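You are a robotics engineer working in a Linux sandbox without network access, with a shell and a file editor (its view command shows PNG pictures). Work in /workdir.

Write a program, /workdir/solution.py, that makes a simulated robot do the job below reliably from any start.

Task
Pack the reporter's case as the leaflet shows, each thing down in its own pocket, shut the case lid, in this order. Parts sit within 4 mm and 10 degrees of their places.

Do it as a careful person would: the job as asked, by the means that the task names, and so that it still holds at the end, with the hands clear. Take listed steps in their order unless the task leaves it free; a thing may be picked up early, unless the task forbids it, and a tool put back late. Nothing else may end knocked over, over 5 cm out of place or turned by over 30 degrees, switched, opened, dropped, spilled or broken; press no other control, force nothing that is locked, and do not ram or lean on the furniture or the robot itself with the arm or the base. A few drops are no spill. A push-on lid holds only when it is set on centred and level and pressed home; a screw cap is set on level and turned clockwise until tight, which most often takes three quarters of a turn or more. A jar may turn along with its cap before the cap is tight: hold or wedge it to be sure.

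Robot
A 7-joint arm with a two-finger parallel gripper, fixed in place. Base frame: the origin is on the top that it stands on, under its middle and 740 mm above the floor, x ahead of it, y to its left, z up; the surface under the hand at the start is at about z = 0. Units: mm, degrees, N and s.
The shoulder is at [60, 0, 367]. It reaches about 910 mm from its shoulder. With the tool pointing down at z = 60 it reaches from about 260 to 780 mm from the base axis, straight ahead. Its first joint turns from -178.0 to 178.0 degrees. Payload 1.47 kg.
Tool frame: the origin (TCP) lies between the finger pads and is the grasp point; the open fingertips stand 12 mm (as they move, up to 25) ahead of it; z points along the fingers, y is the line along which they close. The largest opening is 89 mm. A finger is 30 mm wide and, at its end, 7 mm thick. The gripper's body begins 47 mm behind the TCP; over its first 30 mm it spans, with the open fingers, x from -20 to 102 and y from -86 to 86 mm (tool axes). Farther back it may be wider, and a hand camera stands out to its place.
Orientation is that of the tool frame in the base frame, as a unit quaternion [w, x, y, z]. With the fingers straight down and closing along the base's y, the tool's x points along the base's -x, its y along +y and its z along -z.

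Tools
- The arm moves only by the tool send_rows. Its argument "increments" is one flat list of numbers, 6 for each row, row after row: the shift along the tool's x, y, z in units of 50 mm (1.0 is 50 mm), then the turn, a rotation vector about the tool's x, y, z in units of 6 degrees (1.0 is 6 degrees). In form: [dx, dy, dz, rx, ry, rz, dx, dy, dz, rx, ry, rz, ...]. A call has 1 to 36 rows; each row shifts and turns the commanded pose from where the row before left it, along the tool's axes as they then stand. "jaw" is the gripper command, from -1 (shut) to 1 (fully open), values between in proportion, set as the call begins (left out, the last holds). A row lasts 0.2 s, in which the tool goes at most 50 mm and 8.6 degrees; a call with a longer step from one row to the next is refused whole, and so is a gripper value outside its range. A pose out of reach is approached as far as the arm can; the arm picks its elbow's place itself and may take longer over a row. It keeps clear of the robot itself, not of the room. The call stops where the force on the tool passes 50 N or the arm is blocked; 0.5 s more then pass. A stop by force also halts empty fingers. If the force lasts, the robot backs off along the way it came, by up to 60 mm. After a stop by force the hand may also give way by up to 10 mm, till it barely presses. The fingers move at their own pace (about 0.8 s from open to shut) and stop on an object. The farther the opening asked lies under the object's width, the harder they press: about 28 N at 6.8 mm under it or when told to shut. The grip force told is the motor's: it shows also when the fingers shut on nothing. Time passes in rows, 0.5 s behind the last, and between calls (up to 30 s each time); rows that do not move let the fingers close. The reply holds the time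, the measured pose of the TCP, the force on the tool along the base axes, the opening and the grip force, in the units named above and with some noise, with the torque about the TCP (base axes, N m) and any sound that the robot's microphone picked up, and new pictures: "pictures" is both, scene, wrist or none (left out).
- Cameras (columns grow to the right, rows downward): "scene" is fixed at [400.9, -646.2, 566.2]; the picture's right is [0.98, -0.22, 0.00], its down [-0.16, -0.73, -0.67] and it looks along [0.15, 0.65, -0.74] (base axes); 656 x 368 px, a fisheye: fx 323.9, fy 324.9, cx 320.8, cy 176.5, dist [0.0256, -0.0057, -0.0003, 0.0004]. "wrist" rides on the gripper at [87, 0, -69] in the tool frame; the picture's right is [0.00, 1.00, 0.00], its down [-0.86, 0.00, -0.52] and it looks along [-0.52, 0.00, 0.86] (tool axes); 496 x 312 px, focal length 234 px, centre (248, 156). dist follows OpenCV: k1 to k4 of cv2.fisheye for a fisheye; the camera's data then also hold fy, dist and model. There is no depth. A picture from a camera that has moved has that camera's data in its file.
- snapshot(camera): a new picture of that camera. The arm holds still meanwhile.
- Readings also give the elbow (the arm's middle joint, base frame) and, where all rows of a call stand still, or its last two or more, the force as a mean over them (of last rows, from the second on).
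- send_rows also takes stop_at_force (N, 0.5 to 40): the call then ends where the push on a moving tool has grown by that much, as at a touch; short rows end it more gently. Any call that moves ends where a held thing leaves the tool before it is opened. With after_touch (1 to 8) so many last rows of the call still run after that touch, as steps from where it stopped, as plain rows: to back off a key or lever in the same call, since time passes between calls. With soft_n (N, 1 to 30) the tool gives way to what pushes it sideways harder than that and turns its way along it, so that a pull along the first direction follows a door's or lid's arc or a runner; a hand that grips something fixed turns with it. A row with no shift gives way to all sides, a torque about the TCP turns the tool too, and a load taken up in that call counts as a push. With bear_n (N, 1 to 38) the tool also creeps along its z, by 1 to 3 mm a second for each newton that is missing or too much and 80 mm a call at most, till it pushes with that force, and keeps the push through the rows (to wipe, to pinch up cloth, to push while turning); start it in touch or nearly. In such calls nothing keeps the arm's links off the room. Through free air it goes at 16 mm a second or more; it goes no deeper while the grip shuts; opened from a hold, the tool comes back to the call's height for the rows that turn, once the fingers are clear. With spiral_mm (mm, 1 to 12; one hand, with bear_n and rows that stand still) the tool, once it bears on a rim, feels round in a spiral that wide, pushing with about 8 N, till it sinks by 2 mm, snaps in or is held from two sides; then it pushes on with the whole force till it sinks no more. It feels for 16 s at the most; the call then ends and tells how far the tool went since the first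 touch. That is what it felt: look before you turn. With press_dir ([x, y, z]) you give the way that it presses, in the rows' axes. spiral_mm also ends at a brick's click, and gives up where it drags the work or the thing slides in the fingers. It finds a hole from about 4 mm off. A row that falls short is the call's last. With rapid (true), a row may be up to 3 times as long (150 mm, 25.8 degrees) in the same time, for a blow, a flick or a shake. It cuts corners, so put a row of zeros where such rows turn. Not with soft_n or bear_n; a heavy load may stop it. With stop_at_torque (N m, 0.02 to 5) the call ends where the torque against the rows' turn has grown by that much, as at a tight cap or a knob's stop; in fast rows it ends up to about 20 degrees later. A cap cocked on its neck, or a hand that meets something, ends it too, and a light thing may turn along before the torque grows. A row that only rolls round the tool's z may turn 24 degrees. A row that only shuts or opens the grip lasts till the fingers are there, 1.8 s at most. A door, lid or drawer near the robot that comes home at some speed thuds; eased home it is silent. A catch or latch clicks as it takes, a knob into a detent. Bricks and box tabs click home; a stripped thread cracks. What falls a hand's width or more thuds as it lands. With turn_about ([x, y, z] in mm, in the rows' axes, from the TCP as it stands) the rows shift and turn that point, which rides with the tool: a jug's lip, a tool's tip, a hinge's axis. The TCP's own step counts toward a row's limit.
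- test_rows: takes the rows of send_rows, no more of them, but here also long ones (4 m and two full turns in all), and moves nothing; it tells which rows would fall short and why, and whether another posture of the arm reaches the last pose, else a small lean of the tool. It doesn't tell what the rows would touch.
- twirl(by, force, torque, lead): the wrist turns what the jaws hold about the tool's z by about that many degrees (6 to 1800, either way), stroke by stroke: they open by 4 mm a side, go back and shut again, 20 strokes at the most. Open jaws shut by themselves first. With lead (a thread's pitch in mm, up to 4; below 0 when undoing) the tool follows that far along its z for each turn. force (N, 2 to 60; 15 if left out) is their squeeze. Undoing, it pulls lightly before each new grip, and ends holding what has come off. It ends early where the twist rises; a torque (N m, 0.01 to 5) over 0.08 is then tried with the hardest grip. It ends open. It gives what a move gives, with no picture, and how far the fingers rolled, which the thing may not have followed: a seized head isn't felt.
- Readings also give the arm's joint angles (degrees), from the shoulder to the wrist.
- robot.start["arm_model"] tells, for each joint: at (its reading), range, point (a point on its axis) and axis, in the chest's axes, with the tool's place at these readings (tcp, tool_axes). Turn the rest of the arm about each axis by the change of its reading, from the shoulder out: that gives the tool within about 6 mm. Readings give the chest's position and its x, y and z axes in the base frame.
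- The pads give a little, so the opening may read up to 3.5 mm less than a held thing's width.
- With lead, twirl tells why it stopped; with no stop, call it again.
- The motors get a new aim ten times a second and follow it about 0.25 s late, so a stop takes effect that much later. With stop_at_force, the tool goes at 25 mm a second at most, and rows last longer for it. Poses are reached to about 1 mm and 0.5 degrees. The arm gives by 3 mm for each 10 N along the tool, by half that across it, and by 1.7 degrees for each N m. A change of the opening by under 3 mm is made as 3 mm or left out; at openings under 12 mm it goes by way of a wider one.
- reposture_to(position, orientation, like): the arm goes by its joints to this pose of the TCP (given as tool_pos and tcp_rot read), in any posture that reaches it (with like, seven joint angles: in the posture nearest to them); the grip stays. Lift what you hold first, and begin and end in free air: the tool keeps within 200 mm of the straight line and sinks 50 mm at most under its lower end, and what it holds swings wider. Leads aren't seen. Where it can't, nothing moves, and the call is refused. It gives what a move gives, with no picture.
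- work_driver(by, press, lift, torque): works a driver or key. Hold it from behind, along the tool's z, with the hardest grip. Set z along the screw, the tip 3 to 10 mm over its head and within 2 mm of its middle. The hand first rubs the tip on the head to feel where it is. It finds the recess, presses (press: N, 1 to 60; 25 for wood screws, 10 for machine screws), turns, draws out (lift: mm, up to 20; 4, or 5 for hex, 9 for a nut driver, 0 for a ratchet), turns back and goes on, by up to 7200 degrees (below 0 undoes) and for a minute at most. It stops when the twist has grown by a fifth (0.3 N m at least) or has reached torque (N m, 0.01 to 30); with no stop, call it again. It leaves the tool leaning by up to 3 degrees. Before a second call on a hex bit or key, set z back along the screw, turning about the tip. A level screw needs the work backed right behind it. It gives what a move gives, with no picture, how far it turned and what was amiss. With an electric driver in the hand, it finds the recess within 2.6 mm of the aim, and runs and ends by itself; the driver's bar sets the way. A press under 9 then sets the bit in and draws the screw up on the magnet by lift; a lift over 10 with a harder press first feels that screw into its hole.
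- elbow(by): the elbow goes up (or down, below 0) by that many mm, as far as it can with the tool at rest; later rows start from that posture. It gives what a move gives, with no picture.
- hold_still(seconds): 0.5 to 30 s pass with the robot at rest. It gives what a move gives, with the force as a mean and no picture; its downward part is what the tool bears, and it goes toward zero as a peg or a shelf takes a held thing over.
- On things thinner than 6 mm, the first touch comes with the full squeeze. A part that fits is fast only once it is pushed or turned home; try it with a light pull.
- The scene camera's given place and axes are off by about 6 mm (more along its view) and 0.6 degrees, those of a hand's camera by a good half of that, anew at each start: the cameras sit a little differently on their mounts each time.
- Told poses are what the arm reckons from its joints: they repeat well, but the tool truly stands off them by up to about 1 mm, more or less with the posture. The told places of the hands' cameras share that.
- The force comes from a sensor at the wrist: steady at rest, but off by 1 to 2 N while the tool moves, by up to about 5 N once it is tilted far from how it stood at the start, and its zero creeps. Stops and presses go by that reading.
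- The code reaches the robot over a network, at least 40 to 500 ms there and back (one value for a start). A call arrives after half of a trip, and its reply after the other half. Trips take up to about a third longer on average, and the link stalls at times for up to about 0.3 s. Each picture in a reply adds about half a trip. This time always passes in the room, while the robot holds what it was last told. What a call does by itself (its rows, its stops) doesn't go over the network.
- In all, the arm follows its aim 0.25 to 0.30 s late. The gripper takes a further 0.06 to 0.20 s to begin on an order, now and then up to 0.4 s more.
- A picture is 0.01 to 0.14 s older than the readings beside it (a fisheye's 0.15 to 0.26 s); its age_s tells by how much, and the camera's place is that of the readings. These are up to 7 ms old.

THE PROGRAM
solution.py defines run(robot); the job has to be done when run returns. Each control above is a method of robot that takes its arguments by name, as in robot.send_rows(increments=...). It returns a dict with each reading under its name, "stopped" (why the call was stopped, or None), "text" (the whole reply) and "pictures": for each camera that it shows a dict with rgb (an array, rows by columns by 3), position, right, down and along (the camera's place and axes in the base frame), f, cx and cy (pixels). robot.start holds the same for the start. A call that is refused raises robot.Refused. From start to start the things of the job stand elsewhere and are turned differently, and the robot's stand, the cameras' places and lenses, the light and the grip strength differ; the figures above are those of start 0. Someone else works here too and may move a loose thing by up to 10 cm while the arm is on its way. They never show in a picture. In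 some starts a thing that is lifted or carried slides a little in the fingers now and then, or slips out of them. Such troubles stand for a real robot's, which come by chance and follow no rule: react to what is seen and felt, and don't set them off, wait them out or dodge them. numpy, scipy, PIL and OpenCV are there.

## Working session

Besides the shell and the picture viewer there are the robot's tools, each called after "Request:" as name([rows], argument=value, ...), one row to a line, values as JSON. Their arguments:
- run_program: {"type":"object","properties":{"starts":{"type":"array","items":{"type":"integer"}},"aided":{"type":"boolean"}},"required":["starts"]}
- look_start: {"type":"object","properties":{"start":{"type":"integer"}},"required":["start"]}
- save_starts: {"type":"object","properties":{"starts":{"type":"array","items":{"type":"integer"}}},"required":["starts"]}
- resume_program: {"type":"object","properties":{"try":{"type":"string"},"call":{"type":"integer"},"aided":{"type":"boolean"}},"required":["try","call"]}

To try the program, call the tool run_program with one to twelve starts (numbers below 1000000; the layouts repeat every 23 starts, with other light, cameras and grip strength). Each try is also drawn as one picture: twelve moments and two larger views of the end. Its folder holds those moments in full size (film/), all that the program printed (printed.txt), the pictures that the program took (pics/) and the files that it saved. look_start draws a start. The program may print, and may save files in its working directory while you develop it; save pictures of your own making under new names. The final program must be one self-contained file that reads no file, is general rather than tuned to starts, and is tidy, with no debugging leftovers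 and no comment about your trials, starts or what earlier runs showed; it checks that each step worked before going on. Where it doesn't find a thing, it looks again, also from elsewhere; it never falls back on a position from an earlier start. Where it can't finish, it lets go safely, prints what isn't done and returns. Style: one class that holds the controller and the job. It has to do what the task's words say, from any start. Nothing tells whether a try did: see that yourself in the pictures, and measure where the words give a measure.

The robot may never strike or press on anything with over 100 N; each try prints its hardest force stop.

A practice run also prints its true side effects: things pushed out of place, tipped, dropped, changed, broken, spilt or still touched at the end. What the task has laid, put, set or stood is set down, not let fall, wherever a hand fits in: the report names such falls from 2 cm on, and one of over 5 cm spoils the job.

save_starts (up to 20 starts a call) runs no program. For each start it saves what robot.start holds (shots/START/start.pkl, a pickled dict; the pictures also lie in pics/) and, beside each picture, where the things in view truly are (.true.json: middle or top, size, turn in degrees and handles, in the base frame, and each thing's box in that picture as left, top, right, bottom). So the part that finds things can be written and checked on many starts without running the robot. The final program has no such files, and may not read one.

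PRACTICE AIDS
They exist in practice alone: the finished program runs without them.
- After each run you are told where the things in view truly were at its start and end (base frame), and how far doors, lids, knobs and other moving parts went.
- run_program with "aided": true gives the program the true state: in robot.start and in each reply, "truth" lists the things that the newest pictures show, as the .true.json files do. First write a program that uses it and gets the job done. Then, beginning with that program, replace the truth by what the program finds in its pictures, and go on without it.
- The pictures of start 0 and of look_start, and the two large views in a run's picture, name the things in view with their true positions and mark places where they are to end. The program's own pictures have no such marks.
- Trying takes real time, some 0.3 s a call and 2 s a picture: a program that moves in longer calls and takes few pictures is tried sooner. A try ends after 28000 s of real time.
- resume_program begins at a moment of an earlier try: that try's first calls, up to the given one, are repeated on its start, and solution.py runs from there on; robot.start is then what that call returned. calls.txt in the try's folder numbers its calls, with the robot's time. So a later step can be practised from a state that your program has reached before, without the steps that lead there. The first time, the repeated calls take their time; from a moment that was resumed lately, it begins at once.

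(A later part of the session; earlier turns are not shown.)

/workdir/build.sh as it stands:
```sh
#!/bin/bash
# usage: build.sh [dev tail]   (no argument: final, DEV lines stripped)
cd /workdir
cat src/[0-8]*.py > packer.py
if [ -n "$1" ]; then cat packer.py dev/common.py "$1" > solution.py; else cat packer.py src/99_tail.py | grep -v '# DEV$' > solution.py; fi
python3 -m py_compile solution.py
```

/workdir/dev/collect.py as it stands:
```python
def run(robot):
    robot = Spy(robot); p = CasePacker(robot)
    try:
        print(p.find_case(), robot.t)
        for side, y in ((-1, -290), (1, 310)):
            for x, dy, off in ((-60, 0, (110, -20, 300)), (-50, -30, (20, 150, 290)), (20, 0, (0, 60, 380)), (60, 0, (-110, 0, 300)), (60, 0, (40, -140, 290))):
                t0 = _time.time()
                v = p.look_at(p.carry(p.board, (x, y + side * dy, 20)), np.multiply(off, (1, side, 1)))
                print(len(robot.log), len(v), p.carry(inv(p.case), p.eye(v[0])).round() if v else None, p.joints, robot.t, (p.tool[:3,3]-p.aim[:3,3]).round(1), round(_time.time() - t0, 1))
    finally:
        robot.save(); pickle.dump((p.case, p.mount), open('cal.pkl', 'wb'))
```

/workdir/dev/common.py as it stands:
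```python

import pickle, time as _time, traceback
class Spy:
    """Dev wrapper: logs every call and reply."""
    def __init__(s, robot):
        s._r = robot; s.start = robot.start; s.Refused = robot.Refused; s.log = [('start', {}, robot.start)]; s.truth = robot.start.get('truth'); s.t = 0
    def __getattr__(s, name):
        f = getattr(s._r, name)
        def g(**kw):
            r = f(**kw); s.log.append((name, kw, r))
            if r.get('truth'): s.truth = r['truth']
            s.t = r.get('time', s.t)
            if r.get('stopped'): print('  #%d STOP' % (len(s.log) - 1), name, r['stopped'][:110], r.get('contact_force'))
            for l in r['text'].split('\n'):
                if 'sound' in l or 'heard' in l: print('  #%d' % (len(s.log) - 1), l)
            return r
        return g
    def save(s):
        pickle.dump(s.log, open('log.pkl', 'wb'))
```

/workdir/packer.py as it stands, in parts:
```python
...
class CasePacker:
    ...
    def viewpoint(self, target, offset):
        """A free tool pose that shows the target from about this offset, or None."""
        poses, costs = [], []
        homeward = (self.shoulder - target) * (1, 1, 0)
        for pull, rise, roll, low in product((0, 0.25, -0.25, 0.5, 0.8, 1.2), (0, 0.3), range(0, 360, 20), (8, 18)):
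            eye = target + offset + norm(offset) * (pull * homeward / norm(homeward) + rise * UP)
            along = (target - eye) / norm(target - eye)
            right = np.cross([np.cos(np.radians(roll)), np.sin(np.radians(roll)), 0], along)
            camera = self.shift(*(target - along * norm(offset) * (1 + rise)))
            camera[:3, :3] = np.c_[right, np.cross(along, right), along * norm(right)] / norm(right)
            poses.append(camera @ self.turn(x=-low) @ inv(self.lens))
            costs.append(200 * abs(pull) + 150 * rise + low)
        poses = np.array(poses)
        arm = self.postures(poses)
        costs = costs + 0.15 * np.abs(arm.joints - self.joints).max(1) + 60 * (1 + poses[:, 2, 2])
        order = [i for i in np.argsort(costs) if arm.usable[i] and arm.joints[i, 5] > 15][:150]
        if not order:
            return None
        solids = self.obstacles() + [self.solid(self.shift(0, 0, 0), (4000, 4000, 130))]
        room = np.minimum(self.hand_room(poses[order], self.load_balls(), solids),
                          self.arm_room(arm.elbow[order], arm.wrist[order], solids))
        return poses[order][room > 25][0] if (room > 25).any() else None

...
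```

View /workdir/v/a.png

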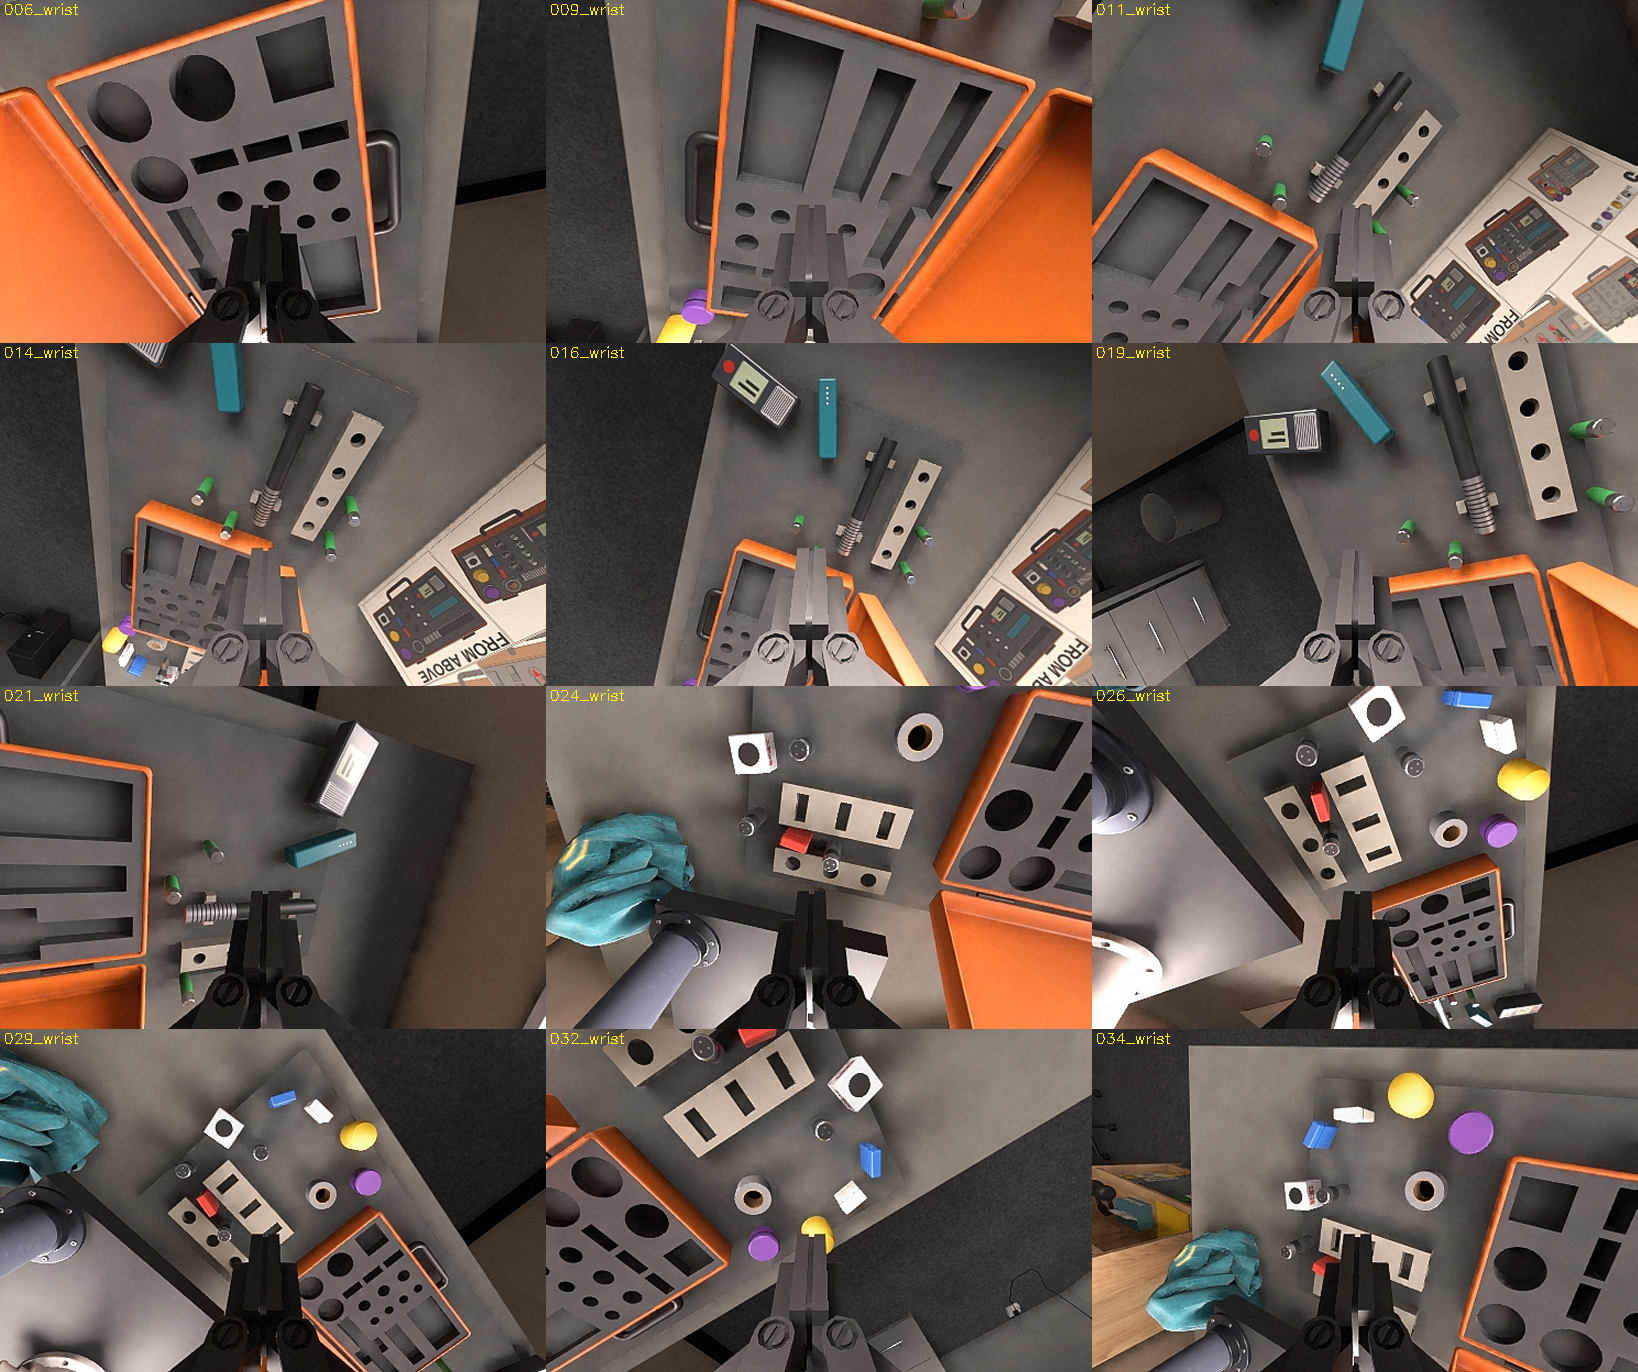

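```bash
cd /workdir; sed -i 's/range(0, 360, 20), (8, 18))/range(0, 360, 20), (2, 12))/; s/200 \* abs(pull) + 150 \* rise + low)/200 * abs(pull) + 150 * rise + 2 * low)/' src/40_see.py; ./build.sh dev/collect.py
```

```text
(no output)
```

Request:
run_program(starts=[0,1,2,3,4,5,9,10,11,16,18,20], aided=true)

```text
start 0: the program ran to its end; ended at 43 s after 27 calls; force stops 0; side effects: none; picture: runs/007_start0/film.png
truly, at the start (base frame, mm): field recorder middle [500.0, -604.0, 25.0], turned -82.0 degrees; interview microphone middle [329.0, -520.0, 26.0], turned 90.0 degrees; teal battery pack middle [392.0, -456.0, 25.0], turned -68.0 degrees; green spare cell middle [216.0, -454.0, 25.0], turned -16.0 degrees; green spare cell middle [216.0, -598.0, 25.0], turned -127.0 degrees; green spare cell middle [294.0, -565.0, 35.0], turned 32.0 degrees; green spare cell middle [390.0, -573.0, 35.0], turned 99.0 degrees; barrel adaptor middle [384.0, -29.0, 36.0], turned -97.0 degrees; barrel adaptor middle [434.0, 85.0, 36.0], turned 35.0 degrees; barrel adaptor middle [265.0, 95.0, 40.0], turned 90.0 degrees; red card wallet middle [502.0, 205.0, 16.0], turned 175.0 degrees; blue card wallet middle [310.0, 199.0, 16.0], turned -4.0 degrees; white card wallet middle [454.0, 147.0, 31.0], turned -179.0 degrees; gaffer tape roll middle [521.0, 110.0, 23.0], turned -52.0 degrees; purple earphone pod middle [400.0, 160.0, 23.0], turned -86.0 degrees; yellow wind muff middle [532.0, 25.0, 33.0], turned -62.0 degrees
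truly, at the end (base frame, mm): field recorder middle [500.0, -604.0, 25.0], turned -82.0 degrees; interview microphone middle [329.0, -520.0, 26.0], turned 90.0 degrees; teal battery pack middle [392.0, -456.0, 25.0], turned -68.0 degrees; green spare cell middle [216.0, -454.0, 25.0], turned -16.0 degrees; green spare cell middle [216.0, -598.0, 25.0], turned -127.0 degrees; green spare cell middle [294.0, -565.0, 35.0], turned 32.0 degrees; green spare cell middle [390.0, -573.0, 35.0], turned 99.0 degrees; barrel adaptor middle [384.0, -29.0, 36.0], turned -97.0 degrees; barrel adaptor middle [434.0, 85.0, 36.0], turned 35.0 degrees; barrel adaptor middle [265.0, 95.0, 40.0], turned 90.0 degrees; red card wallet middle [502.0, 205.0, 16.0], turned 175.0 degrees; blue card wallet middle [310.0, 199.0, 16.0], turned -4.0 degrees; white card wallet middle [454.0, 147.0, 31.0], turned -179.0 degrees; gaffer tape roll middle [521.0, 110.0, 23.0], turned -52.0 degrees; purple earphone pod middle [400.0, 160.0, 23.0], turned -86.0 degrees; yellow wind muff middle [532.0, 25.0, 33.0], turned -62.0 degrees
case [ 385.04 -234.79    0.  ] [ 0.    0.   -0.08] mount [ 0.45 -5.09 -7.89] [-0.25 -0.49 -0.06] 0.74
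True 15.2
10 1 [  56. -274.  326.] [-56.8  15.6   1.  120.8 -24.8  25.4   2.6] 17.6 [-0.1  0.1 -0.1] 2.1
12 1 [ -29. -418.  314.] [-63.6  33.8  -0.1  85.5   1.1  58.8  15.9] 20.1 [ 0.3 -0.1 -0.4] 2.0
14 1 [  21. -357.  406.] [-57.   18.5   1.3 103.6 -11.3  39.2  32.1] 22.4 [-0.  -0.3 -0.6] 1.9
16 1 [ -57. -292.  325.] [-50.1  30.6  -2.5  91.8 -13.1  54.7 115.8] 25.8 [ 0.2 -0.2 -0.4] 2.5
18 1 [  95. -147.  317.] [-28.2  57.6  -3.4  54.5 -33.9  91.5 164.5] 28.5 [ 0.2 -0.   0.2] 2.1
20 1 [ 56. 285. 326.] [ 23.  -17.4   1.6 150.9 -18.3  52.4  75.4] 32.1 [ 0.1 -0.4 -0.1] 3.0
22 1 [-24. 434. 316.] [ 45.3 -31.8   1.2 167.3 -40.3  47.3  51.4] 34.4 [-0.2  0.2 -0.1] 1.8
24 1 [ 25. 369. 408.] [ 38.4 -32.4   2.1 157.6 -39.8  52.   82.2] 36.7 [-0.  -0.1 -0.1] 1.8
26 1 [-54. 305. 326.] [ 37.5 -10.2   0.2 148.7 -38.6  56.2 168.6] 40.2 [-0.5 -0.1 -0.3] 2.9
28 1 [ 99. 162. 315.] [  5.6   7.9  -2.1 121.7  -2.5  63.6 104.1] 43.2 [ 0.1 -0.  -0.4] 2.7

start 1: the program ran to its end; ended at 42 s after 27 calls; force stops 0; side effects: none; picture: runs/007_start1/film.png
truly, at the start (base frame, mm): field recorder middle [517.0, -592.0, 25.0], turned 19.0 degrees; interview microphone middle [329.0, -520.0, 26.0], turned 90.0 degrees; teal battery pack middle [377.0, -457.0, 25.0], turned 84.0 degrees; green spare cell middle [387.0, -545.0, 35.0], turned 166.0 degrees; green spare cell middle [444.0, -476.0, 35.0], turned -78.0 degrees; barrel adaptor middle [300.0, 84.0, 36.0], turned 49.0 degrees; barrel adaptor middle [290.0, 209.0, 9.0], turned 177.0 degrees; barrel adaptor middle [472.0, 61.0, 36.0], turned 94.0 degrees; red card wallet middle [340.0, 45.0, 35.0], turned 90.0 degrees; blue card wallet middle [366.0, 150.0, 31.0], turned -173.0 degrees; white card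 wallet middle [408.0, 61.0, 31.0], turned -80.0 degrees; gaffer tape roll middle [396.0, 6.0, 23.0], turned -169.0 degrees; purple earphone pod middle [540.0, 77.0, 23.0], turned 20.0 degrees; yellow wind muff middle [495.0, 5.0, 33.0], turned 90.0 degrees; news cube middle [414.0, 139.0, 27.0], turned 8.0 degrees; case lid middle [241.0, -235.0, 142.0], turned to 105.0 degrees (shut 0.0, open 105.0)
truly, at the end (base frame, mm): field recorder middle [517.0, -592.0, 25.0], turned 19.0 degrees; interview microphone middle [329.0, -520.0, 26.0], turned 90.0 degrees; teal battery pack middle [377.0, -457.0, 25.0], turned 84.0 degrees; green spare cell middle [387.0, -545.0, 35.0], turned 166.0 degrees; green spare cell middle [444.0, -476.0, 35.0], turned -78.0 degrees; barrel adaptor middle [300.0, 84.0, 36.0], turned 49.0 degrees; barrel adaptor middle [290.0, 209.0, 9.0], turned 177.0 degrees; barrel adaptor middle [472.0, 61.0, 36.0], turned 94.0 degrees; red card wallet middle [340.0, 45.0, 35.0], turned 90.0 degrees; blue card wallet middle [366.0, 150.0, 31.0], turned -173.0 degrees; white card wallet middle [408.0, 61.0, 31.0], turned -80.0 degrees; gaffer tape roll middle [396.0, 6.0, 23.0], turned -169.0 degrees; purple earphone pod middle [540.0, 77.0, 23.0], turned 20.0 degrees; yellow wind muff middle [495.0, 5.0, 33.0], turned 90.0 degrees; news cube middle [414.0, 139.0, 27.0], turned 8.0 degrees; case lid middle [241.0, -235.0, 142.0], turned to 105.0 degrees (shut 0.0, open 105.0)
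truly, parts that move: case lid turns from 0 (shut) to 105 (open) degrees: 105 at the start, 105 to 105 on the way, 105 at the end
case [ 384.41 -235.11    0.  ] [0.   0.   0.04] mount [-3.5  -0.06  1.63] [0.08 0.16 0.08] 0.88
True 13.8
10 1 [  51. -268.  318.] [-56.7  15.7   0.9 120.7 -25.   25.5   2.9] 16.2 [ 0.1 -0.2  0.3] 1.9
12 1 [ -26. -408.  308.] [-63.6  34.   -0.1  85.1   1.   59.1  15.7] 18.7 [ 0.3  0.3 -0.3] 2.1
14 1 [  24. -350.  398.] [-56.1  18.7   0.5 103.2 -11.   39.7  31.9] 21.0 [ 0.   0.1 -0.1] 2.2
16 1 [ -48. -294.  319.] [-50.6  30.6  -1.9  91.7 -13.2  55.  115.6] 24.4 [0.  0.2 0.1] 2.7
18 1 [ 100. -155.  310.] [-28.3  57.8  -3.3  54.1 -34.   91.8 164.3] 27.1 [ 0.3 -0.4  0. ] 2.3
20 1 [ 52. 293. 318.] [ 22.3 -17.7   2.1 151.  -17.7  52.6  74.8] 30.7 [-0.1 -0.2  0.1] 3.0
22 1 [-31. 432. 307.] [ 45.5 -32.4   1.4 167.7 -40.4  47.4  51.5] 32.9 [-0.1 -0.1 -0.3] 1.8
24 1 [ 21. 373. 398.] [ 38.7 -32.9   2.  157.9 -40.   52.1  82.5] 35.3 [ 0.1 -0.   0.2] 1.9
26 1 [-47. 309. 320.] [ 37.7 -10.7   0.  149.1 -38.6  56.1 168.5] 38.8 [-0.3  0.   0.1] 2.8
28 1 [103. 170. 308.] [  5.1   7.6  -1.7 122.   -2.4  63.6 104.1] 41.8 [ 0.1  0.2 -0.3] 2.7

start 2: the program ran to its end; ended at 42 s after 26 calls; force stops 0; side effects: none; picture: runs/007_start2/film.png
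truly, at the start (base frame, mm): field recorder middle [712.0, 495.0, 25.0], turned 174.0 degrees; interview microphone middle [620.0, 329.0, 26.0], turned 180.0 degrees; teal battery pack middle [551.0, 429.0, 25.0], turned -37.0 degrees; green spare cell middle [519.0, 185.0, 7.0], turned -1.0 degrees; green spare cell middle [555.0, 364.0, 35.0], turned 116.0 degrees; green spare cell middle [670.0, 214.0, 25.0], turned -101.0 degrees; green spare cell middle [609.0, 289.0, 35.0], turned -135.0 degrees; barrel adaptor middle [-41.0, 441.0, 36.0], turned -116.0 degrees; barrel adaptor middle [21.0, 302.0, 36.0], turned 42.0 degrees; barrel adaptor middle [91.0, 302.0, 36.0], turned 127.0 degrees; red card wallet middle [147.0, 348.0, 31.0], turned -89.0 degrees; blue card wallet middle [-63.0, 515.0, 31.0], turned -92.0 degrees; white card wallet middle [158.0, 266.0, 31.0], turned -105.0 degrees; gaffer tape roll middle [109.0, 405.0, 23.0], turned 48.0 degrees; purple earphone pod middle [-52.0, 351.0, 23.0], turned -8.0 degrees; yellow wind muff middle [27.0, 434.0, 33.0], turned 99.0 degrees
truly, at the end (base frame, mm): field recorder middle [712.0, 495.0, 25.0], turned 174.0 degrees; interview microphone middle [620.0, 329.0, 26.0], turned 180.0 degrees; teal battery pack middle [551.0, 429.0, 25.0], turned -37.0 degrees; green spare cell middle [519.0, 185.0, 7.0], turned -1.0 degrees; green spare cell middle [555.0, 364.0, 35.0], turned 116.0 degrees; green spare cell middle [670.0, 214.0, 25.0], turned -101.0 degrees; green spare cell middle [609.0, 289.0, 35.0], turned -135.0 degrees; barrel adaptor middle [-41.0, 441.0, 36.0], turned -116.0 degrees; barrel adaptor middle [21.0, 302.0, 36.0], turned 42.0 degrees; barrel adaptor middle [91.0, 302.0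, 36.0], turned 127.0 degrees; red card wallet middle [147.0, 348.0, 31.0], turned -89.0 degrees; blue card wallet middle [-63.0, 515.0, 31.0], turned -92.0 degrees; white card wallet middle [158.0, 266.0, 31.0], turned -105.0 degrees; gaffer tape roll middle [109.0, 405.0, 23.0], turned 48.0 degrees; purple earphone pod middle [-52.0, 351.0, 23.0], turned -8.0 degrees; yellow wind muff middle [27.0, 434.0, 33.0], turned 99.0 degrees
case [334.7  384.77   0.  ] [ 0.    0.   89.95] mount [-1.47 -3.94 -3.28] [-0.18 -0.    0.18] 0.75
True 13.8
10 1 [  54. -273.  322.] [ 39.4  27.2  -0.2 103.6 -31.3  33.3  20.2] 16.1 [ 0.2 -0.1  0.2] 2.0
12 1 [ -27. -415.  311.] [27.3 47.9 -0.4 62.4  6.9 67.   4.6] 18.6 [ 0.2  0.  -0.1] 2.1
14 1 [  23. -354.  402.] [34.8 30.   0.1 87.1 -3.5 42.3 17.4] 22.4 [-0.2 -0.1 -0.6] 2.8
16 1 [ -54. -294.  322.] [ 41.5  39.7  -1.5  78.6 -15.4  54.6 109.4] 25.9 [-0.1  0.1 -0.1] 2.8
18 1 [  97. -151.  315.] [ 64.6  68.4  -1.9  41.  -46.1  90.  140.4] 28.3 [-0.3  0.1 -0. ] 2.1
20 1 [ 55. 289. 322.] [ 98.6 -13.4   3.4 148.1 -16.1  43.7  52.7] 32.1 [ 0.2 -0.  -0.1] 3.2
REFUSED it found no way there; nothing moved
20 0 None [ 98.6 -13.4   3.4 148.1 -16.1  43.7  52.7] 32.1 [ 0.2 -0.  -0.1] 0.2
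22 1 [ 25. 373. 402.] [104.5 -34.4  -1.1 162.6 -23.   26.5  19.5] 34.6 [-0.3  0.3 -0. ] 1.9
24 1 [-51. 305. 323.] [110.6  -3.4   3.8 140.8 -37.1  52.3 163.7] 39.1 [ 0.1  0.  -0. ] 3.8
26 1 [ 99. 165. 311.] [ 87.   23.4   1.3 100.2  -2.9  74.3 108.2] 41.9 [-0.1 -0.2 -0. ] 2.1

start 3: the program ran to its end; ended at 47 s after 27 calls; force stops 0; side effects: none; picture: runs/007_start3/film.png
truly, at the start (base frame, mm): field recorder middle [530.0, -560.0, 25.0], turned -180.0 degrees; interview microphone middle [329.0, -520.0, 26.0], turned 90.0 degrees; teal battery pack middle [405.0, -525.0, 25.0], turned 90.0 degrees; green spare cell middle [195.0, -612.0, 7.0], turned 92.0 degrees; green spare cell middle [370.0, -438.0, 35.0], turned -38.0 degrees; green spare cell middle [257.0, -406.0, 35.0], turned 30.0 degrees; green spare cell middle [229.0, -535.0, 35.0], turned 152.0 degrees; barrel adaptor middle [357.0, 133.0, 36.0], turned 71.0 degrees; barrel adaptor middle [297.0, -22.0, 36.0], turned -37.0 degrees; barrel adaptor middle [447.0, 74.0, 36.0], turned 127.0 degrees; red card wallet middle [343.0, -51.0, 31.0], turned 48.0 degrees; blue card wallet middle [481.0, -45.0, 31.0], turned 23.0 degrees; white card wallet middle [298.0, 101.0, 31.0], turned 142.0 degrees; gaffer tape roll middle [399.0, 14.0, 23.0], turned 20.0 degrees; purple earphone pod middle [534.0, 173.0, 20.0], turned 151.0 degrees; yellow wind muff middle [533.0, -6.0, 33.0], turned -95.0 degrees
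truly, at the end (base frame, mm): field recorder middle [530.0, -560.0, 25.0], turned -180.0 degrees; interview microphone middle [329.0, -520.0, 26.0], turned 90.0 degrees; teal battery pack middle [405.0, -525.0, 25.0], turned 90.0 degrees; green spare cell middle [195.0, -612.0, 7.0], turned 92.0 degrees; green spare cell middle [370.0, -438.0, 35.0], turned -38.0 degrees; green spare cell middle [257.0, -406.0, 35.0], turned 30.0 degrees; green spare cell middle [229.0, -535.0, 35.0], turned 152.0 degrees; barrel adaptor middle [357.0, 133.0, 36.0], turned 71.0 degrees; barrel adaptor middle [297.0, -22.0, 36.0], turned -37.0 degrees; barrel adaptor middle [447.0, 74.0, 36.0], turned 127.0 degrees; red card wallet middle [343.0, -51.0, 31.0], turned 48.0 degrees; blue card wallet middle [481.0, -45.0, 31.0], turned 23.0 degrees; white card wallet middle [298.0, 101.0, 31.0], turned 142.0 degrees; gaffer tape roll middle [399.0, 14.0, 23.0], turned 20.0 degrees; purple earphone pod middle [534.0, 173.0, 20.0], turned 151.0 degrees; yellow wind muff middle [533.0, -6.0, 33.0], turned -95.0 degrees
case [ 384.65 -234.67    0.  ] [ 0.   0.  -0.1] mount [ 0.72 -0.6   7.03] [ 0.16 -0.3   0.18] 0.89
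True 15.4
10 1 [  47. -271.  314.] [-56.7  15.5   0.9 120.9 -25.1  25.5   3.1] 18.8 [-0.3  0.2 -0.3] 2.4
12 1 [ -31. -407.  304.] [-63.5  33.8  -0.2  85.4   1.   59.1  16.1] 22.2 [ 0.1  0.4 -0.1] 2.9
14 1 [  19. -349.  393.] [-56.2  18.3   0.4 103.8 -10.9  39.   32. ] 24.5 [-0.3  0.2  0.1] 1.8
16 1 [ -48. -290.  314.] [-50.8  30.5  -1.6  91.9 -13.6  54.8 116. ] 28.2 [-0.2 -0.1  0. ] 2.8
18 1 [  98. -153.  303.] [-28.3  57.3  -3.3  55.1 -34.1  91.2 164.6] 31.1 [ 0.1  0.1 -0.5] 2.1
20 1 [ 47. 290. 314.] [ 22.4 -17.6   2.2 151.  -17.9  52.3  75.3] 35.0 [-0.1  0.4  0.1] 3.0
22 1 [-29. 427. 304.] [ 45.1 -31.5   1.8 167.1 -40.2  47.5  51.7] 37.4 [ 0.   0.2 -0.1] 1.8
24 1 [ 21. 368. 393.] [ 38.8 -32.4   1.9 157.6 -40.2  52.1  82.5] 39.9 [ 0.1 -0.1 -0.1] 1.8
26 1 [-48. 310. 313.] [ 38.1 -10.3  -0.4 148.7 -38.7  56.2 168.4] 43.5 [ 0.   0.1 -0.1] 2.6
28 1 [ 98. 173. 303.] [  4.3   7.8  -1.  121.9  -2.3  63.6 104.2] 46.7 [-0.6  0.4 -0.5] 2.5

start 4: the program ran to its end; ended at 52 s after 27 calls; force stops 0; side effects: none; picture: runs/007_start4/film.png
truly, at the start (base frame, mm): field recorder middle [803.0, -87.0, 25.0], turned 150.0 degrees; interview microphone middle [602.0, -133.0, 26.0], turned 135.0 degrees; teal battery pack middle [658.0, 2.0, 25.0], turned -30.0 degrees; green spare cell middle [447.0, -120.0, 35.0], turned 114.0 degrees; green spare cell middle [484.0, -203.0, 7.0], turned -47.0 degrees; green spare cell middle [600.0, -38.0, 35.0], turned 24.0 degrees; green spare cell middle [567.0, -263.0, 25.0], turned -14.0 degrees; barrel adaptor middle [282.0, 217.0, 36.0], turned 58.0 degrees; barrel adaptor middle [153.0, 433.0, 9.0], turned 44.0 degrees; barrel adaptor middle [147.0, 337.0, 36.0], turned 122.0 degrees; red card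 wallet middle [291.0, 348.0, 31.0], turned -128.0 degrees; blue card wallet middle [227.0, 401.0, 31.0], turned -70.0 degrees; white card wallet middle [376.0, 381.0, 31.0], turned -133.0 degrees; gaffer tape roll middle [250.0, 496.0, 20.0], turned -94.0 degrees; purple earphone pod middle [248.0, 315.0, 23.0], turned -96.0 degrees; yellow wind muff middle [325.0, 287.0, 33.0], turned -21.0 degrees
truly, at the end (base frame, mm): field recorder middle [803.0, -87.0, 25.0], turned 150.0 degrees; interview microphone middle [602.0, -133.0, 26.0], turned 135.0 degrees; teal battery pack middle [658.0, 2.0, 25.0], turned -30.0 degrees; green spare cell middle [447.0, -120.0, 35.0], turned 114.0 degrees; green spare cell middle [484.0, -203.0, 7.0], turned -47.0 degrees; green spare cell middle [600.0, -38.0, 35.0], turned 24.0 degrees; green spare cell middle [567.0, -263.0, 25.0], turned -14.0 degrees; barrel adaptor middle [282.0, 217.0, 36.0], turned 58.0 degrees; barrel adaptor middle [153.0, 433.0, 9.0], turned 44.0 degrees; barrel adaptor middle [147.0, 337.0, 36.0], turned 122.0 degrees; red card wallet middle [291.0, 348.0, 31.0], turned -128.0 degrees; blue card wallet middle [227.0, 401.0, 31.0], turned -70.0 degrees; white card wallet middle [376.0, 381.0, 31.0], turned -133.0 degrees; gaffer tape roll middle [250.0, 496.0, 20.0], turned -94.0 degrees; purple earphone pod middle [248.0, 315.0, 23.0], turned -96.0 degrees; yellow wind muff middle [325.0, 287.0, 33.0], turned -21.0 degrees
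case [439.15 106.08   0.  ] [ 0.    0.   45.27] mount [-0.55 -0.83 -0.57] [ 0.07  0.34 -0.44] 0.88
True 16.0
10 1 [  52. -271.  320.] [ -4.9  12.5  -0.5 124.7 -33.4  26.9  20.1] 19.2 [0.2 0.1 0.2] 2.5
12 1 [ -29. -411.  310.] [-13.6  29.8  -0.2  91.5  -2.3  58.2  27.4] 22.2 [0.3 0.1 0.3] 2.9
14 1 [  21. -351.  400.] [ -2.8  15.7  -3.  106.8 -15.4  41.2  44.8] 25.0 [-0.4  0.  -0.2] 2.5
16 1 [ -50. -292.  320.] [ -1.1  21.2  -1.9 108.4 -20.1  42.3 112.4] 28.7 [-0.  -0.1 -0.1] 2.8
18 1 [  99. -151.  311.] [ 22.7  52.2  -2.4  66.1 -38.8  88.3 161. ] 32.0 [ 0.2 -0.3  0. ] 2.4
20 1 [ 51. 290. 320.] [ 72.8  -7.8   2.6 141.4 -18.1  56.2  85.4] 36.0 [-0.1  0.2  0.1] 3.4
22 1 [-29. 431. 310.] [ 93.4 -19.    3.4 157.9 -42.4  48.8  63.1] 38.9 [-0.2 -0.1 -0.3] 2.2
24 1 [ 21. 371. 400.] [ 84.2 -30.2   0.2 156.6 -39.9  44.2  68.9] 42.4 [ 0.  -0.5 -0.1] 2.8
26 1 [-49. 309. 321.] [ 83.9  -5.6   5.4 145.8 -44.   55.8 165.5] 47.6 [ 0.  -0.3  0.1] 3.7
28 1 [100. 169. 310.] [ 53.8  14.4  -1.3 113.   -0.3  68.8 112. ] 51.2 [-0.  -0.3  0. ] 2.8

start 5: the program ran to its end; ended at 42 s after 25 calls; force stops 0; side effects: none; picture: runs/007_start5/film.png
truly, at the start (base frame, mm): field recorder middle [644.0, 506.0, 25.0], turned 54.0 degrees; interview microphone middle [620.0, 329.0, 26.0], turned -180.0 degrees; teal battery pack middle [542.0, 442.0, 25.0], turned -76.0 degrees; green spare cell middle [630.0, 367.0, 35.0], turned 158.0 degrees; green spare cell middle [607.0, 293.0, 35.0], turned 45.0 degrees; green spare cell middle [703.0, 383.0, 35.0], turned 166.0 degrees; barrel adaptor middle [129.0, 424.0, 36.0], turned -38.0 degrees; barrel adaptor middle [154.0, 523.0, 36.0], turned -14.0 degrees; barrel adaptor middle [87.0, 299.0, 36.0], turned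 74.0 degrees; red card wallet middle [-43.0, 382.0, 31.0], turned -103.0 degrees; blue card wallet middle [71.0, 383.0, 31.0], turned 90.0 degrees; white card wallet middle [94.0, 462.0, 31.0], turned -80.0 degrees; gaffer tape roll middle [-54.0, 302.0, 23.0], turned -160.0 degrees; purple earphone pod middle [15.0, 420.0, 23.0], turned -180.0 degrees; yellow wind muff middle [80.0, 538.0, 33.0], turned -115.0 degrees; news cube middle [-80.0, 521.0, 23.0], turned 62.0 degrees
truly, at the end (base frame, mm): field recorder middle [644.0, 506.0, 25.0], turned 54.0 degrees; interview microphone middle [620.0, 329.0, 26.0], turned -180.0 degrees; teal battery pack middle [542.0, 442.0, 25.0], turned -76.0 degrees; green spare cell middle [630.0, 367.0, 35.0], turned 158.0 degrees; green spare cell middle [607.0, 293.0, 35.0], turned 45.0 degrees; green spare cell middle [703.0, 383.0, 35.0], turned 166.0 degrees; barrel adaptor middle [129.0, 424.0, 36.0], turned -38.0 degrees; barrel adaptor middle [154.0, 523.0, 36.0], turned -14.0 degrees; barrel adaptor middle [87.0, 299.0, 36.0], turned 74.0 degrees; red card wallet middle [-43.0, 382.0, 31.0], turned -103.0 degrees; blue card wallet middle [71.0, 383.0, 31.0], turned 90.0 degrees; white card wallet middle [94.0, 462.0, 31.0], turned -80.0 degrees; gaffer tape roll middle [-54.0, 302.0, 23.0], turned -160.0 degrees; purple earphone pod middle [15.0, 420.0, 23.0], turned -180.0 degrees; yellow wind muff middle [80.0, 538.0, 33.0], turned -115.0 degrees; news cube middle [-80.0, 521.0, 23.0], turned 62.0 degrees
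case [334.85 384.69   0.  ] [ 0.   0.  90.2] mount [-0.75  0.67 -2.97] [-0.26  0.09 -0.37] 0.88
True 14.1
10 1 [  51. -270.  323.] [ 3.930e+01  2.720e+01 -1.000e-01  1.037e+02 -3.180e+01  3.280e+01
  2.080e+01] 16.7 [-0.  -0.   0.3] 2.1
12 1 [ -30. -411.  313.] [26.9 47.9  0.3 62.4  6.3 66.8  4.9] 19.5 [ 0.1 -0.5 -0.3] 2.6
14 1 [  20. -350.  403.] [34.9 30.2  0.1 86.7 -3.6 42.4 17.8] 21.9 [ 0.3 -0.2  0. ] 2.0
16 1 [ -50. -291.  323.] [ 40.9  40.1  -0.5  77.8 -16.   55.3 110. ] 25.7 [-0.1  0.   0.2] 2.9
18 1 [ 101. -149.  313.] [ 64.8  68.1  -2.5  41.5 -45.7  89.4 140.6] 29.9 [-0.4  0.2 -0.2] 3.3
20 1 [ 51. 291. 323.] [ 98.8 -13.6   3.4 148.4 -16.4  43.5  53.2] 34.0 [-0.3  0.3 -0.1] 3.3
REFUSED it found no way there; nothing moved
20 0 None [ 98.8 -13.6   3.4 148.4 -16.4  43.5  53.2] 34.0 [-0.3  0.3 -0.1] 0.3
REFUSED it found no way there; nothing moved
20 0 None [ 98.8 -13.6   3.4 148.4 -16.4  43.5  53.2] 34.0 [-0.3  0.3 -0.1] 0.3
22 1 [-50. 310. 323.] [107.9  -3.5   6.5 141.  -37.   52.2 164. ] 38.5 [ 0.1  0.2 -0.3] 3.3
24 1 [101. 169. 313.] [ 87.9  23.4   0.4 100.2  -2.7  74.4 108.3] 41.6 [ 0.  -0.1  0.1] 2.5

start 9: the program ran to its end; ended at 48 s after 27 calls; force stops 0; side effects: none; picture: runs/007_start9/film.png
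truly, at the start (base frame, mm): field recorder middle [779.0, 0.0, 25.0], turned -110.0 degrees; interview microphone middle [636.0, -100.0, 26.0], turned 135.0 degrees; teal battery pack middle [693.0, -49.0, 25.0], turned 135.0 degrees; green spare cell middle [574.0, -198.0, 25.0], turned -10.0 degrees; green spare cell middle [663.0, 46.0, 35.0], turned 143.0 degrees; green spare cell middle [465.0, -120.0, 7.0], turned 136.0 degrees; green spare cell middle [624.0, -232.0, 35.0], turned 140.0 degrees; barrel adaptor middle [283.0, 224.0, 36.0], turned -91.0 degrees; barrel adaptor middle [374.0, 453.0, 36.0], turned -48.0 degrees; barrel adaptor middle [303.0, 346.0, 36.0], turned 38.0 degrees; red card wallet middle [191.0, 407.0, 31.0], turned -158.0 degrees; blue card wallet middle [95.0, 368.0, 6.0], turned -133.0 degrees; white card wallet middle [280.0, 504.0, 31.0], turned -169.0 degrees; gaffer tape roll middle [449.0, 402.0, 20.0], turned 139.0 degrees; purple earphone pod middle [257.0, 434.0, 23.0], turned 75.0 degrees; yellow wind muff middle [358.0, 393.0, 33.0], turned -156.0 degrees
truly, at the end (base frame, mm): barrel adaptor middle [283.0, 224.0, 36.0], turned -91.0 degrees; barrel adaptor middle [374.0, 453.0, 36.0], turned -48.0 degrees; barrel adaptor middle [303.0, 346.0, 36.0], turned 38.0 degrees; red card wallet middle [191.0, 407.0, 31.0], turned -158.0 degrees; blue card wallet middle [95.0, 368.0, 6.0], turned -133.0 degrees; white card wallet middle [280.0, 504.0, 31.0], turned -169.0 degrees; gaffer tape roll middle [449.0, 402.0, 20.0], turned 139.0 degrees; purple earphone pod middle [257.0, 434.0, 23.0], turned 75.0 degrees; yellow wind muff middle [358.0, 393.0, 33.0], turned -156.0 degrees; news cube middle [336.0, 526.0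, 23.0], turned -51.0 degrees; case lid middle [372.0, 40.0, 142.0], turned to 105.0 degrees (shut 0.0, open 105.0); orange reporter case middle [490.0, 158.0, 30.0], turned 135.0 degrees; grey parts board middle [474.0, 142.0, 14.0], turned 135.0 degrees
truly, parts that move: case lid turns from 0 (shut) to 105 (open) degrees: 105 at the start, 105 to 105 on the way, 105 at the end
case [473.41 141.84   0.  ] [ 0.    0.   45.09] mount [ 0.69  0.65 -1.3 ] [-0.08  0.49 -0.16] 0.82
True 16.7
10 1 [  49. -270.  322.] [ -0.2  17.6  -0.7 117.3 -32.6  30.2  22.7] 19.6 [ 0.4  0.2 -0.1] 2.3
12 1 [ -30. -410.  312.] [-9.9 34.6  0.  83.7 -2.4 60.8 31.1] 22.5 [0.1 0.2 0.3] 2.6
14 1 [  20. -349.  401.] [ -0.8  21.5  -1.   98.4 -16.4  44.5  48.3] 25.1 [ 0.3  0.1 -0.5] 2.1
16 1 [ -49. -290.  322.] [  1.6  35.9  -1.9  82.1 -11.4  62.8 125.5] 28.8 [ 0.2 -0.1 -0.1] 3.0
18 1 [ 101. -149.  311.] [ 27.2  56.2  -2.4  62.3 -45.2  87.  146.9] 31.8 [-0.1  0.2  0.2] 2.3
20 1 [ 50. 290. 321.] [ 6.780e+01  1.000e-01  4.100e+00  1.326e+02 -1.870e+01  5.620e+01
  8.210e+01] 35.3 [-0.1  0.1  0. ] 3.1
22 1 [-31. 430. 312.] [ 91.3 -12.2  -2.1 152.  -47.2  45.3  60.4] 38.2 [ 0.   0.1 -0.1] 2.3
24 1 [ 19. 370. 401.] [ 75.4 -21.1   2.5 150.2 -40.2  38.1  64.6] 40.7 [ 0.1 -0.  -0. ] 2.2
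26 1 [-50. 311. 321.] [ 76.9   4.4   3.9 131.6 -36.1  57.7 168.1] 44.9 [-0.   0.1  0.2] 3.0
28 1 [100. 171. 312.] [ 52.9  23.1  -0.9 100.3  -0.3  72.5 111.2] 48.2 [0.1 0.4 0.2] 2.7

start 10: the program ran to its end; ended at 53 s after 27 calls; force stops 0; side effects: none; picture: runs/007_start10/film.png
truly, at the start (base frame, mm): field recorder middle [821.0, -20.0, 25.0], turned 91.0 degrees; interview microphone middle [706.0, -170.0, 26.0], turned 135.0 degrees; teal battery pack middle [764.0, -120.0, 25.0], turned 135.0 degrees; green spare cell middle [690.0, -198.0, 35.0], turned -46.0 degrees; green spare cell middle [707.0, -114.0, 35.0], turned 116.0 degrees; green spare cell middle [772.0, -182.0, 35.0], turned 142.0 degrees; barrel adaptor middle [346.0, 417.0, 36.0], turned -53.0 degrees; barrel adaptor middle [407.0, 364.0, 36.0], turned 25.0 degrees; barrel adaptor middle [388.0, 295.0, 36.0], turned -5.0 degrees; red card wallet middle [315.0, 237.0, 35.0], turned 135.0 degrees; blue card wallet middle [340.0, 144.0, 31.0], turned 152.0 degrees; white card wallet middle [253.0, 325.0, 31.0], turned 119.0 degrees; gaffer tape roll middle [406.0, 208.0, 23.0], turned 49.0 degrees; purple earphone pod middle [525.0, 335.0, 19.0], turned 15.0 degrees; yellow wind muff middle [327.0, 334.0, 33.0], turned -140.0 degrees; news cube middle [416.0, 436.0, 25.0], turned -3.0 degrees
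truly, at the end (base frame, mm): field recorder middle [821.0, -20.0, 25.0], turned 91.0 degrees; interview microphone middle [706.0, -170.0, 26.0], turned 135.0 degrees; teal battery pack middle [764.0, -120.0, 25.0], turned 135.0 degrees; green spare cell middle [772.0, -182.0, 35.0], turned 142.0 degrees; barrel adaptor middle [346.0, 417.0, 36.0], turned -53.0 degrees; barrel adaptor middle [407.0, 364.0, 36.0], turned 25.0 degrees; barrel adaptor middle [388.0, 295.0, 36.0], turned -5.0 degrees; red card wallet middle [315.0, 237.0, 35.0], turned 135.0 degrees; blue card wallet middle [340.0, 144.0, 31.0], turned 152.0 degrees; white card wallet middle [253.0, 325.0, 31.0], turned 119.0 degrees; gaffer tape roll middle [406.0, 208.0, 23.0], turned 49.0 degrees; purple earphone pod middle [525.0, 335.0, 19.0], turned 15.0 degrees; yellow wind muff middle [327.0, 334.0, 33.0], turned -140.0 degrees; news cube middle [416.0, 436.0, 25.0], turned -3.0 degrees; case lid middle [443.0, -31.0, 142.0], turned to 105.0 degrees (shut 0.0, open 105.0); orange reporter case middle [561.0, 87.0, 30.0], turned 135.0 degrees
truly, parts that move: case lid turns from 0 (shut) to 105 (open) degrees: 105 at the start, 105 to 105 on the way, 105 at the end
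case [544.91  70.27   0.  ] [ 0.    0.   44.94] mount [ 0.29  0.25 -0.12] [ 0.28 -0.26 -0.07] 0.89
True 16.0
10 1 [  49. -270.  320.] [ -6.4  30.2  -0.9  99.  -25.1  33.2   9.2] 20.6 [-0.2 -0.3 -0. ] 3.1
12 1 [ -30. -410.  310.] [-19.3  54.    0.2  52.1   8.9  70.9  -1.9] 23.8 [0.1 0.1 0.2] 2.7
14 1 [  20. -350.  400.] [-10.6  33.7  -0.9  81.6   1.   43.2   9. ] 26.8 [0.6 0.1 0.3] 2.5
16 1 [ -50. -290.  320.] [ -4.9  41.5  -0.2  76.5 -17.1  52.6 105.6] 31.0 [0.1 0.3 0. ] 2.9
18 1 [ 100. -150.  310.] [ 19.5  53.6  -2.2  70.3 -57.5  71.5 130.2] 34.4 [-0.   0.1 -0. ] 2.6
20 1 [ 50. 289. 320.] [ 50.6  -6.2   7.4 140.5 -21.1  51.   70.8] 39.0 [ 0.9  0.3 -0.3] 3.7
22 1 [-29. 429. 310.] [ 69.5 -25.7   1.8 165.1 -50.3  36.1  47.3] 41.9 [ 0.9 -0.4 -0.6] 2.1
24 1 [ 21. 369. 400.] [ 58.3 -31.2   1.6 160.  -35.   29.7  44.9] 44.7 [ 1.3 -0.  -0.1] 2.3
26 1 [-50. 309. 320.] [ 57.1  -0.8   6.1 136.1 -29.9  53.7 165.5] 49.5 [ 0.7 -0.3  0.3] 3.3
28 1 [100. 170. 311.] [ 39.9  22.5   2.1 101.4  -4.8  71.7 103.2] 53.2 [ 0.7 -0.3  0.2] 2.6

start 11: the program ran to its end; ended at 48 s after 27 calls; force stops 0; side effects: none; picture: runs/007_start11/film.png
truly, at the start (base frame, mm): field recorder middle [820.0, -80.0, 25.0], turned -26.0 degrees; interview microphone middle [736.0, -133.0, 20.0], turned -43.0 degrees; teal battery pack middle [689.0, -157.0, 25.0], turned 141.0 degrees; green spare cell middle [590.0, -171.0, 35.0], turned 8.0 degrees; green spare cell middle [626.0, -30.0, 35.0], turned 65.0 degrees; green spare cell middle [612.0, -69.0, 35.0], turned 160.0 degrees; green spare cell middle [572.0, -233.0, 35.0], turned 109.0 degrees; barrel adaptor middle [223.0, 340.0, 36.0], turned -6.0 degrees; barrel adaptor middle [333.0, 203.0, 36.0],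 turned 91.0 degrees; barrel adaptor middle [392.0, 264.0, 36.0], turned -46.0 degrees; red card wallet middle [352.0, 409.0, 31.0], turned 65.0 degrees; blue card wallet middle [175.0, 246.0, 31.0], turned -121.0 degrees; white card wallet middle [142.0, 285.0, 31.0], turned -140.0 degrees; gaffer tape roll middle [268.0, 410.0, 23.0], turned -165.0 degrees; purple earphone pod middle [281.0, 285.0, 23.0], turned -121.0 degrees; yellow wind muff middle [359.0, 338.0, 33.0], turned 63.0 degrees
truly, at the end (base frame, mm): barrel adaptor middle [223.0, 340.0, 36.0], turned -6.0 degrees; barrel adaptor middle [333.0, 203.0, 36.0], turned 91.0 degrees; barrel adaptor middle [392.0, 264.0, 36.0], turned -46.0 degrees; red card wallet middle [352.0, 409.0, 31.0], turned 65.0 degrees; blue card wallet middle [175.0, 246.0, 31.0], turned -121.0 degrees; white card wallet middle [142.0, 285.0, 31.0], turned -140.0 degrees; gaffer tape roll middle [268.0, 410.0, 23.0], turned -165.0 degrees; purple earphone pod middle [281.0, 285.0, 23.0], turned -121.0 degrees; yellow wind muff middle [359.0, 338.0, 33.0], turned 63.0 degrees; news cube middle [306.0, 479.0, 23.0], turned 71.0 degrees; case lid middle [372.0, -31.0, 142.0], turned to 105.0 degrees (shut 0.0, open 105.0); orange reporter case middle [490.0, 87.0, 30.0], turned 135.0 degrees; grey parts board middle [474.0, 71.0, 14.0], turned 135.0 degrees
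truly, parts that move: case lid turns from 0 (shut) to 105 (open) degrees: 105 at the start, 105 to 105 on the way, 105 at the end
case [473.87  71.44   0.  ] [ 0.    0.   44.75] mount [ 2.43  1.07 -5.65] [-0.21 -0.12  0.13] 0.8
True 15.6
10 1 [  49. -272.  326.] [ -9.2  18.3   0.4 117.  -29.6  27.3  13.1] 18.6 [ 0.  -0.2  0.1] 2.2
12 1 [ -32. -412.  316.] [-16.8  37.7   0.6  78.9  -2.4  62.1  24.8] 21.6 [ 0.2  0.1 -0.1] 2.6
14 1 [  18. -350.  406.] [ -6.3  22.6  -2.8  97.  -12.7  43.4  39.5] 24.4 [0.3 0.1 0.2] 1.9
16 1 [ -53. -287.  324.] [ -6.5  27.2   0.4  99.7 -20.1  43.8 108.9] 27.9 [ 0.1 -0.2 -0.2] 3.0
18 1 [ 100. -145.  314.] [ 18.7  57.9  -2.3  56.8 -40.5  88.9 155.9] 31.1 [ 0.   0.2 -0. ] 2.3
20 1 [ 49. 289. 326.] [ 65.2 -12.1   3.  146.  -19.3  53.8  79.2] 35.3 [-0.4  0.2  0. ] 3.4
22 1 [-30. 430. 317.] [ 86.  -27.6   2.9 165.1 -43.6  45.8  56.4] 38.1 [ 0.3  0.3 -0. ] 2.0
24 1 [ 19. 368. 406.] [ 77.  -37.5  -1.9 162.2 -38.8  41.1  59.4] 40.5 [-0.2 -0.3  0.4] 1.9
26 1 [-55. 311. 324.] [ 73.8  -7.5   4.8 145.5 -37.   54.9 167.9] 44.8 [-0.3 -0.2 -0. ] 2.8
28 1 [ 98. 169. 316.] [ 48.3  13.5  -1.2 114.3  -2.1  67.8 107.2] 48.2 [-0.2 -0.3 -0.1] 2.6

start 16: the program ran to its end; ended at 54 s after 27 calls; force stops 0; side effects: none; picture: runs/007_start16/film.png
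truly, at the start (base frame, mm): field recorder middle [734.0, 48.0, 25.0], turned -28.0 degrees; interview microphone middle [636.0, -100.0, 26.0], turned 135.0 degrees; teal battery pack middle [745.0, -83.0, 25.0], turned -62.0 degrees; green spare cell middle [523.0, -128.0, 35.0], turned 92.0 degrees; green spare cell middle [607.0, -127.0, 35.0], turned -59.0 degrees; green spare cell middle [488.0, -95.0, 35.0], turned 168.0 degrees; green spare cell middle [609.0, -197.0, 35.0], turned 82.0 degrees; barrel adaptor middle [144.0, 356.0, 36.0], turned -107.0 degrees; barrel adaptor middle [184.0, 375.0, 36.0], turned 4.0 degrees; barrel adaptor middle [129.0, 318.0, 36.0], turned -126.0 degrees; red card wallet middle [329.0, 265.0, 31.0], turned -20.0 degrees; blue card wallet middle [187.0, 307.0, 31.0], turned -135.0 degrees; white card wallet middle [515.0, 358.0, 6.0], turned -134.0 degrees; gaffer tape roll middle [267.0, 446.0, 23.0], turned -156.0 degrees; purple earphone pod middle [293.0, 365.0, 23.0], turned -121.0 degrees; yellow wind muff middle [411.0, 365.0, 33.0], turned -40.0 degrees
truly, at the end (base frame, mm): barrel adaptor middle [144.0, 356.0, 36.0], turned -107.0 degrees; barrel adaptor middle [184.0, 375.0, 36.0], turned 4.0 degrees; barrel adaptor middle [129.0, 318.0, 36.0], turned -126.0 degrees; red card wallet middle [329.0, 265.0, 31.0], turned -20.0 degrees; blue card wallet middle [187.0, 307.0, 31.0], turned -135.0 degrees; white card wallet middle [515.0, 358.0, 6.0], turned -134.0 degrees; gaffer tape roll middle [267.0, 446.0, 23.0], turned -156.0 degrees; purple earphone pod middle [293.0, 365.0, 23.0], turned -121.0 degrees; yellow wind muff middle [411.0, 365.0, 33.0], turned -40.0 degrees; news cube middle [362.0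, 454.0, 27.0], turned -101.0 degrees; case lid middle [372.0, 40.0, 142.0], turned to 105.0 degrees (shut 0.0, open 105.0); orange reporter case middle [490.0, 158.0, 30.0], turned 135.0 degrees; grey parts board middle [474.0, 142.0, 14.0], turned 135.0 degrees
truly, parts that move: case lid turns from 0 (shut) to 105 (open) degrees: 105 at the start, 105 to 105 on the way, 105 at the end
case [474.17 141.49   0.  ] [ 0.    0.   45.11] mount [-1.67 -2.48 -0.99] [-0.06 -0.03 -0.42] 0.87
True 16.8
10 1 [  54. -271.  319.] [ -0.2  17.9  -0.6 116.8 -32.6  30.9  22.9] 21.4 [-0.2 -0.1 -0.3] 3.2
12 1 [ -28. -413.  309.] [-10.   35.    0.1  83.2  -2.5  61.1  31.4] 24.4 [ 0.2 -0.1 -0.2] 2.5
14 1 [  22. -352.  401.] [ -1.1  21.8  -0.6  97.9 -16.6  45.1  48.7] 28.6 [-0.3  0.4  0. ] 3.3
16 1 [ -52. -292.  320.] [  2.   35.9  -2.6  82.2 -11.   62.5 125.5] 32.4 [-0.2 -0.3 -0.1] 2.6
18 1 [  98. -153.  312.] [ 27.   55.8  -2.4  63.1 -45.3  86.2 147.2] 35.4 [0.2 0.1 0.1] 2.2
20 1 [ 53. 289. 320.] [ 69.6   0.2   2.3 132.5 -18.7  56.4  82.4] 39.2 [-0.2 -0.3 -0.2] 3.4
22 1 [-29. 433. 309.] [ 78.7 -17.4   2.5 155.9 -36.2  35.8  27.9] 42.5 [ 0.1 -0.5 -0.3] 2.8
24 1 [ 22. 372. 401.] [ 70.5 -26.   -0.4 155.7 -28.1  27.6  30.8] 45.1 [-0.  -0.5  0.1] 2.5
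26 1 [-49. 307. 321.] [ 76.9   4.4   3.8 131.6 -35.9  57.7 168.4] 50.0 [-0.4  0.4 -0.3] 3.3
28 1 [101. 167. 309.] [ 52.7  23.2  -1.  100.3  -0.2  72.5 111.4] 53.4 [-0.2 -0.1  0.1] 2.7

start 18: the program ran to its end; ended at 44 s after 27 calls; force stops 0; side effects: none; picture: runs/007_start18/film.png
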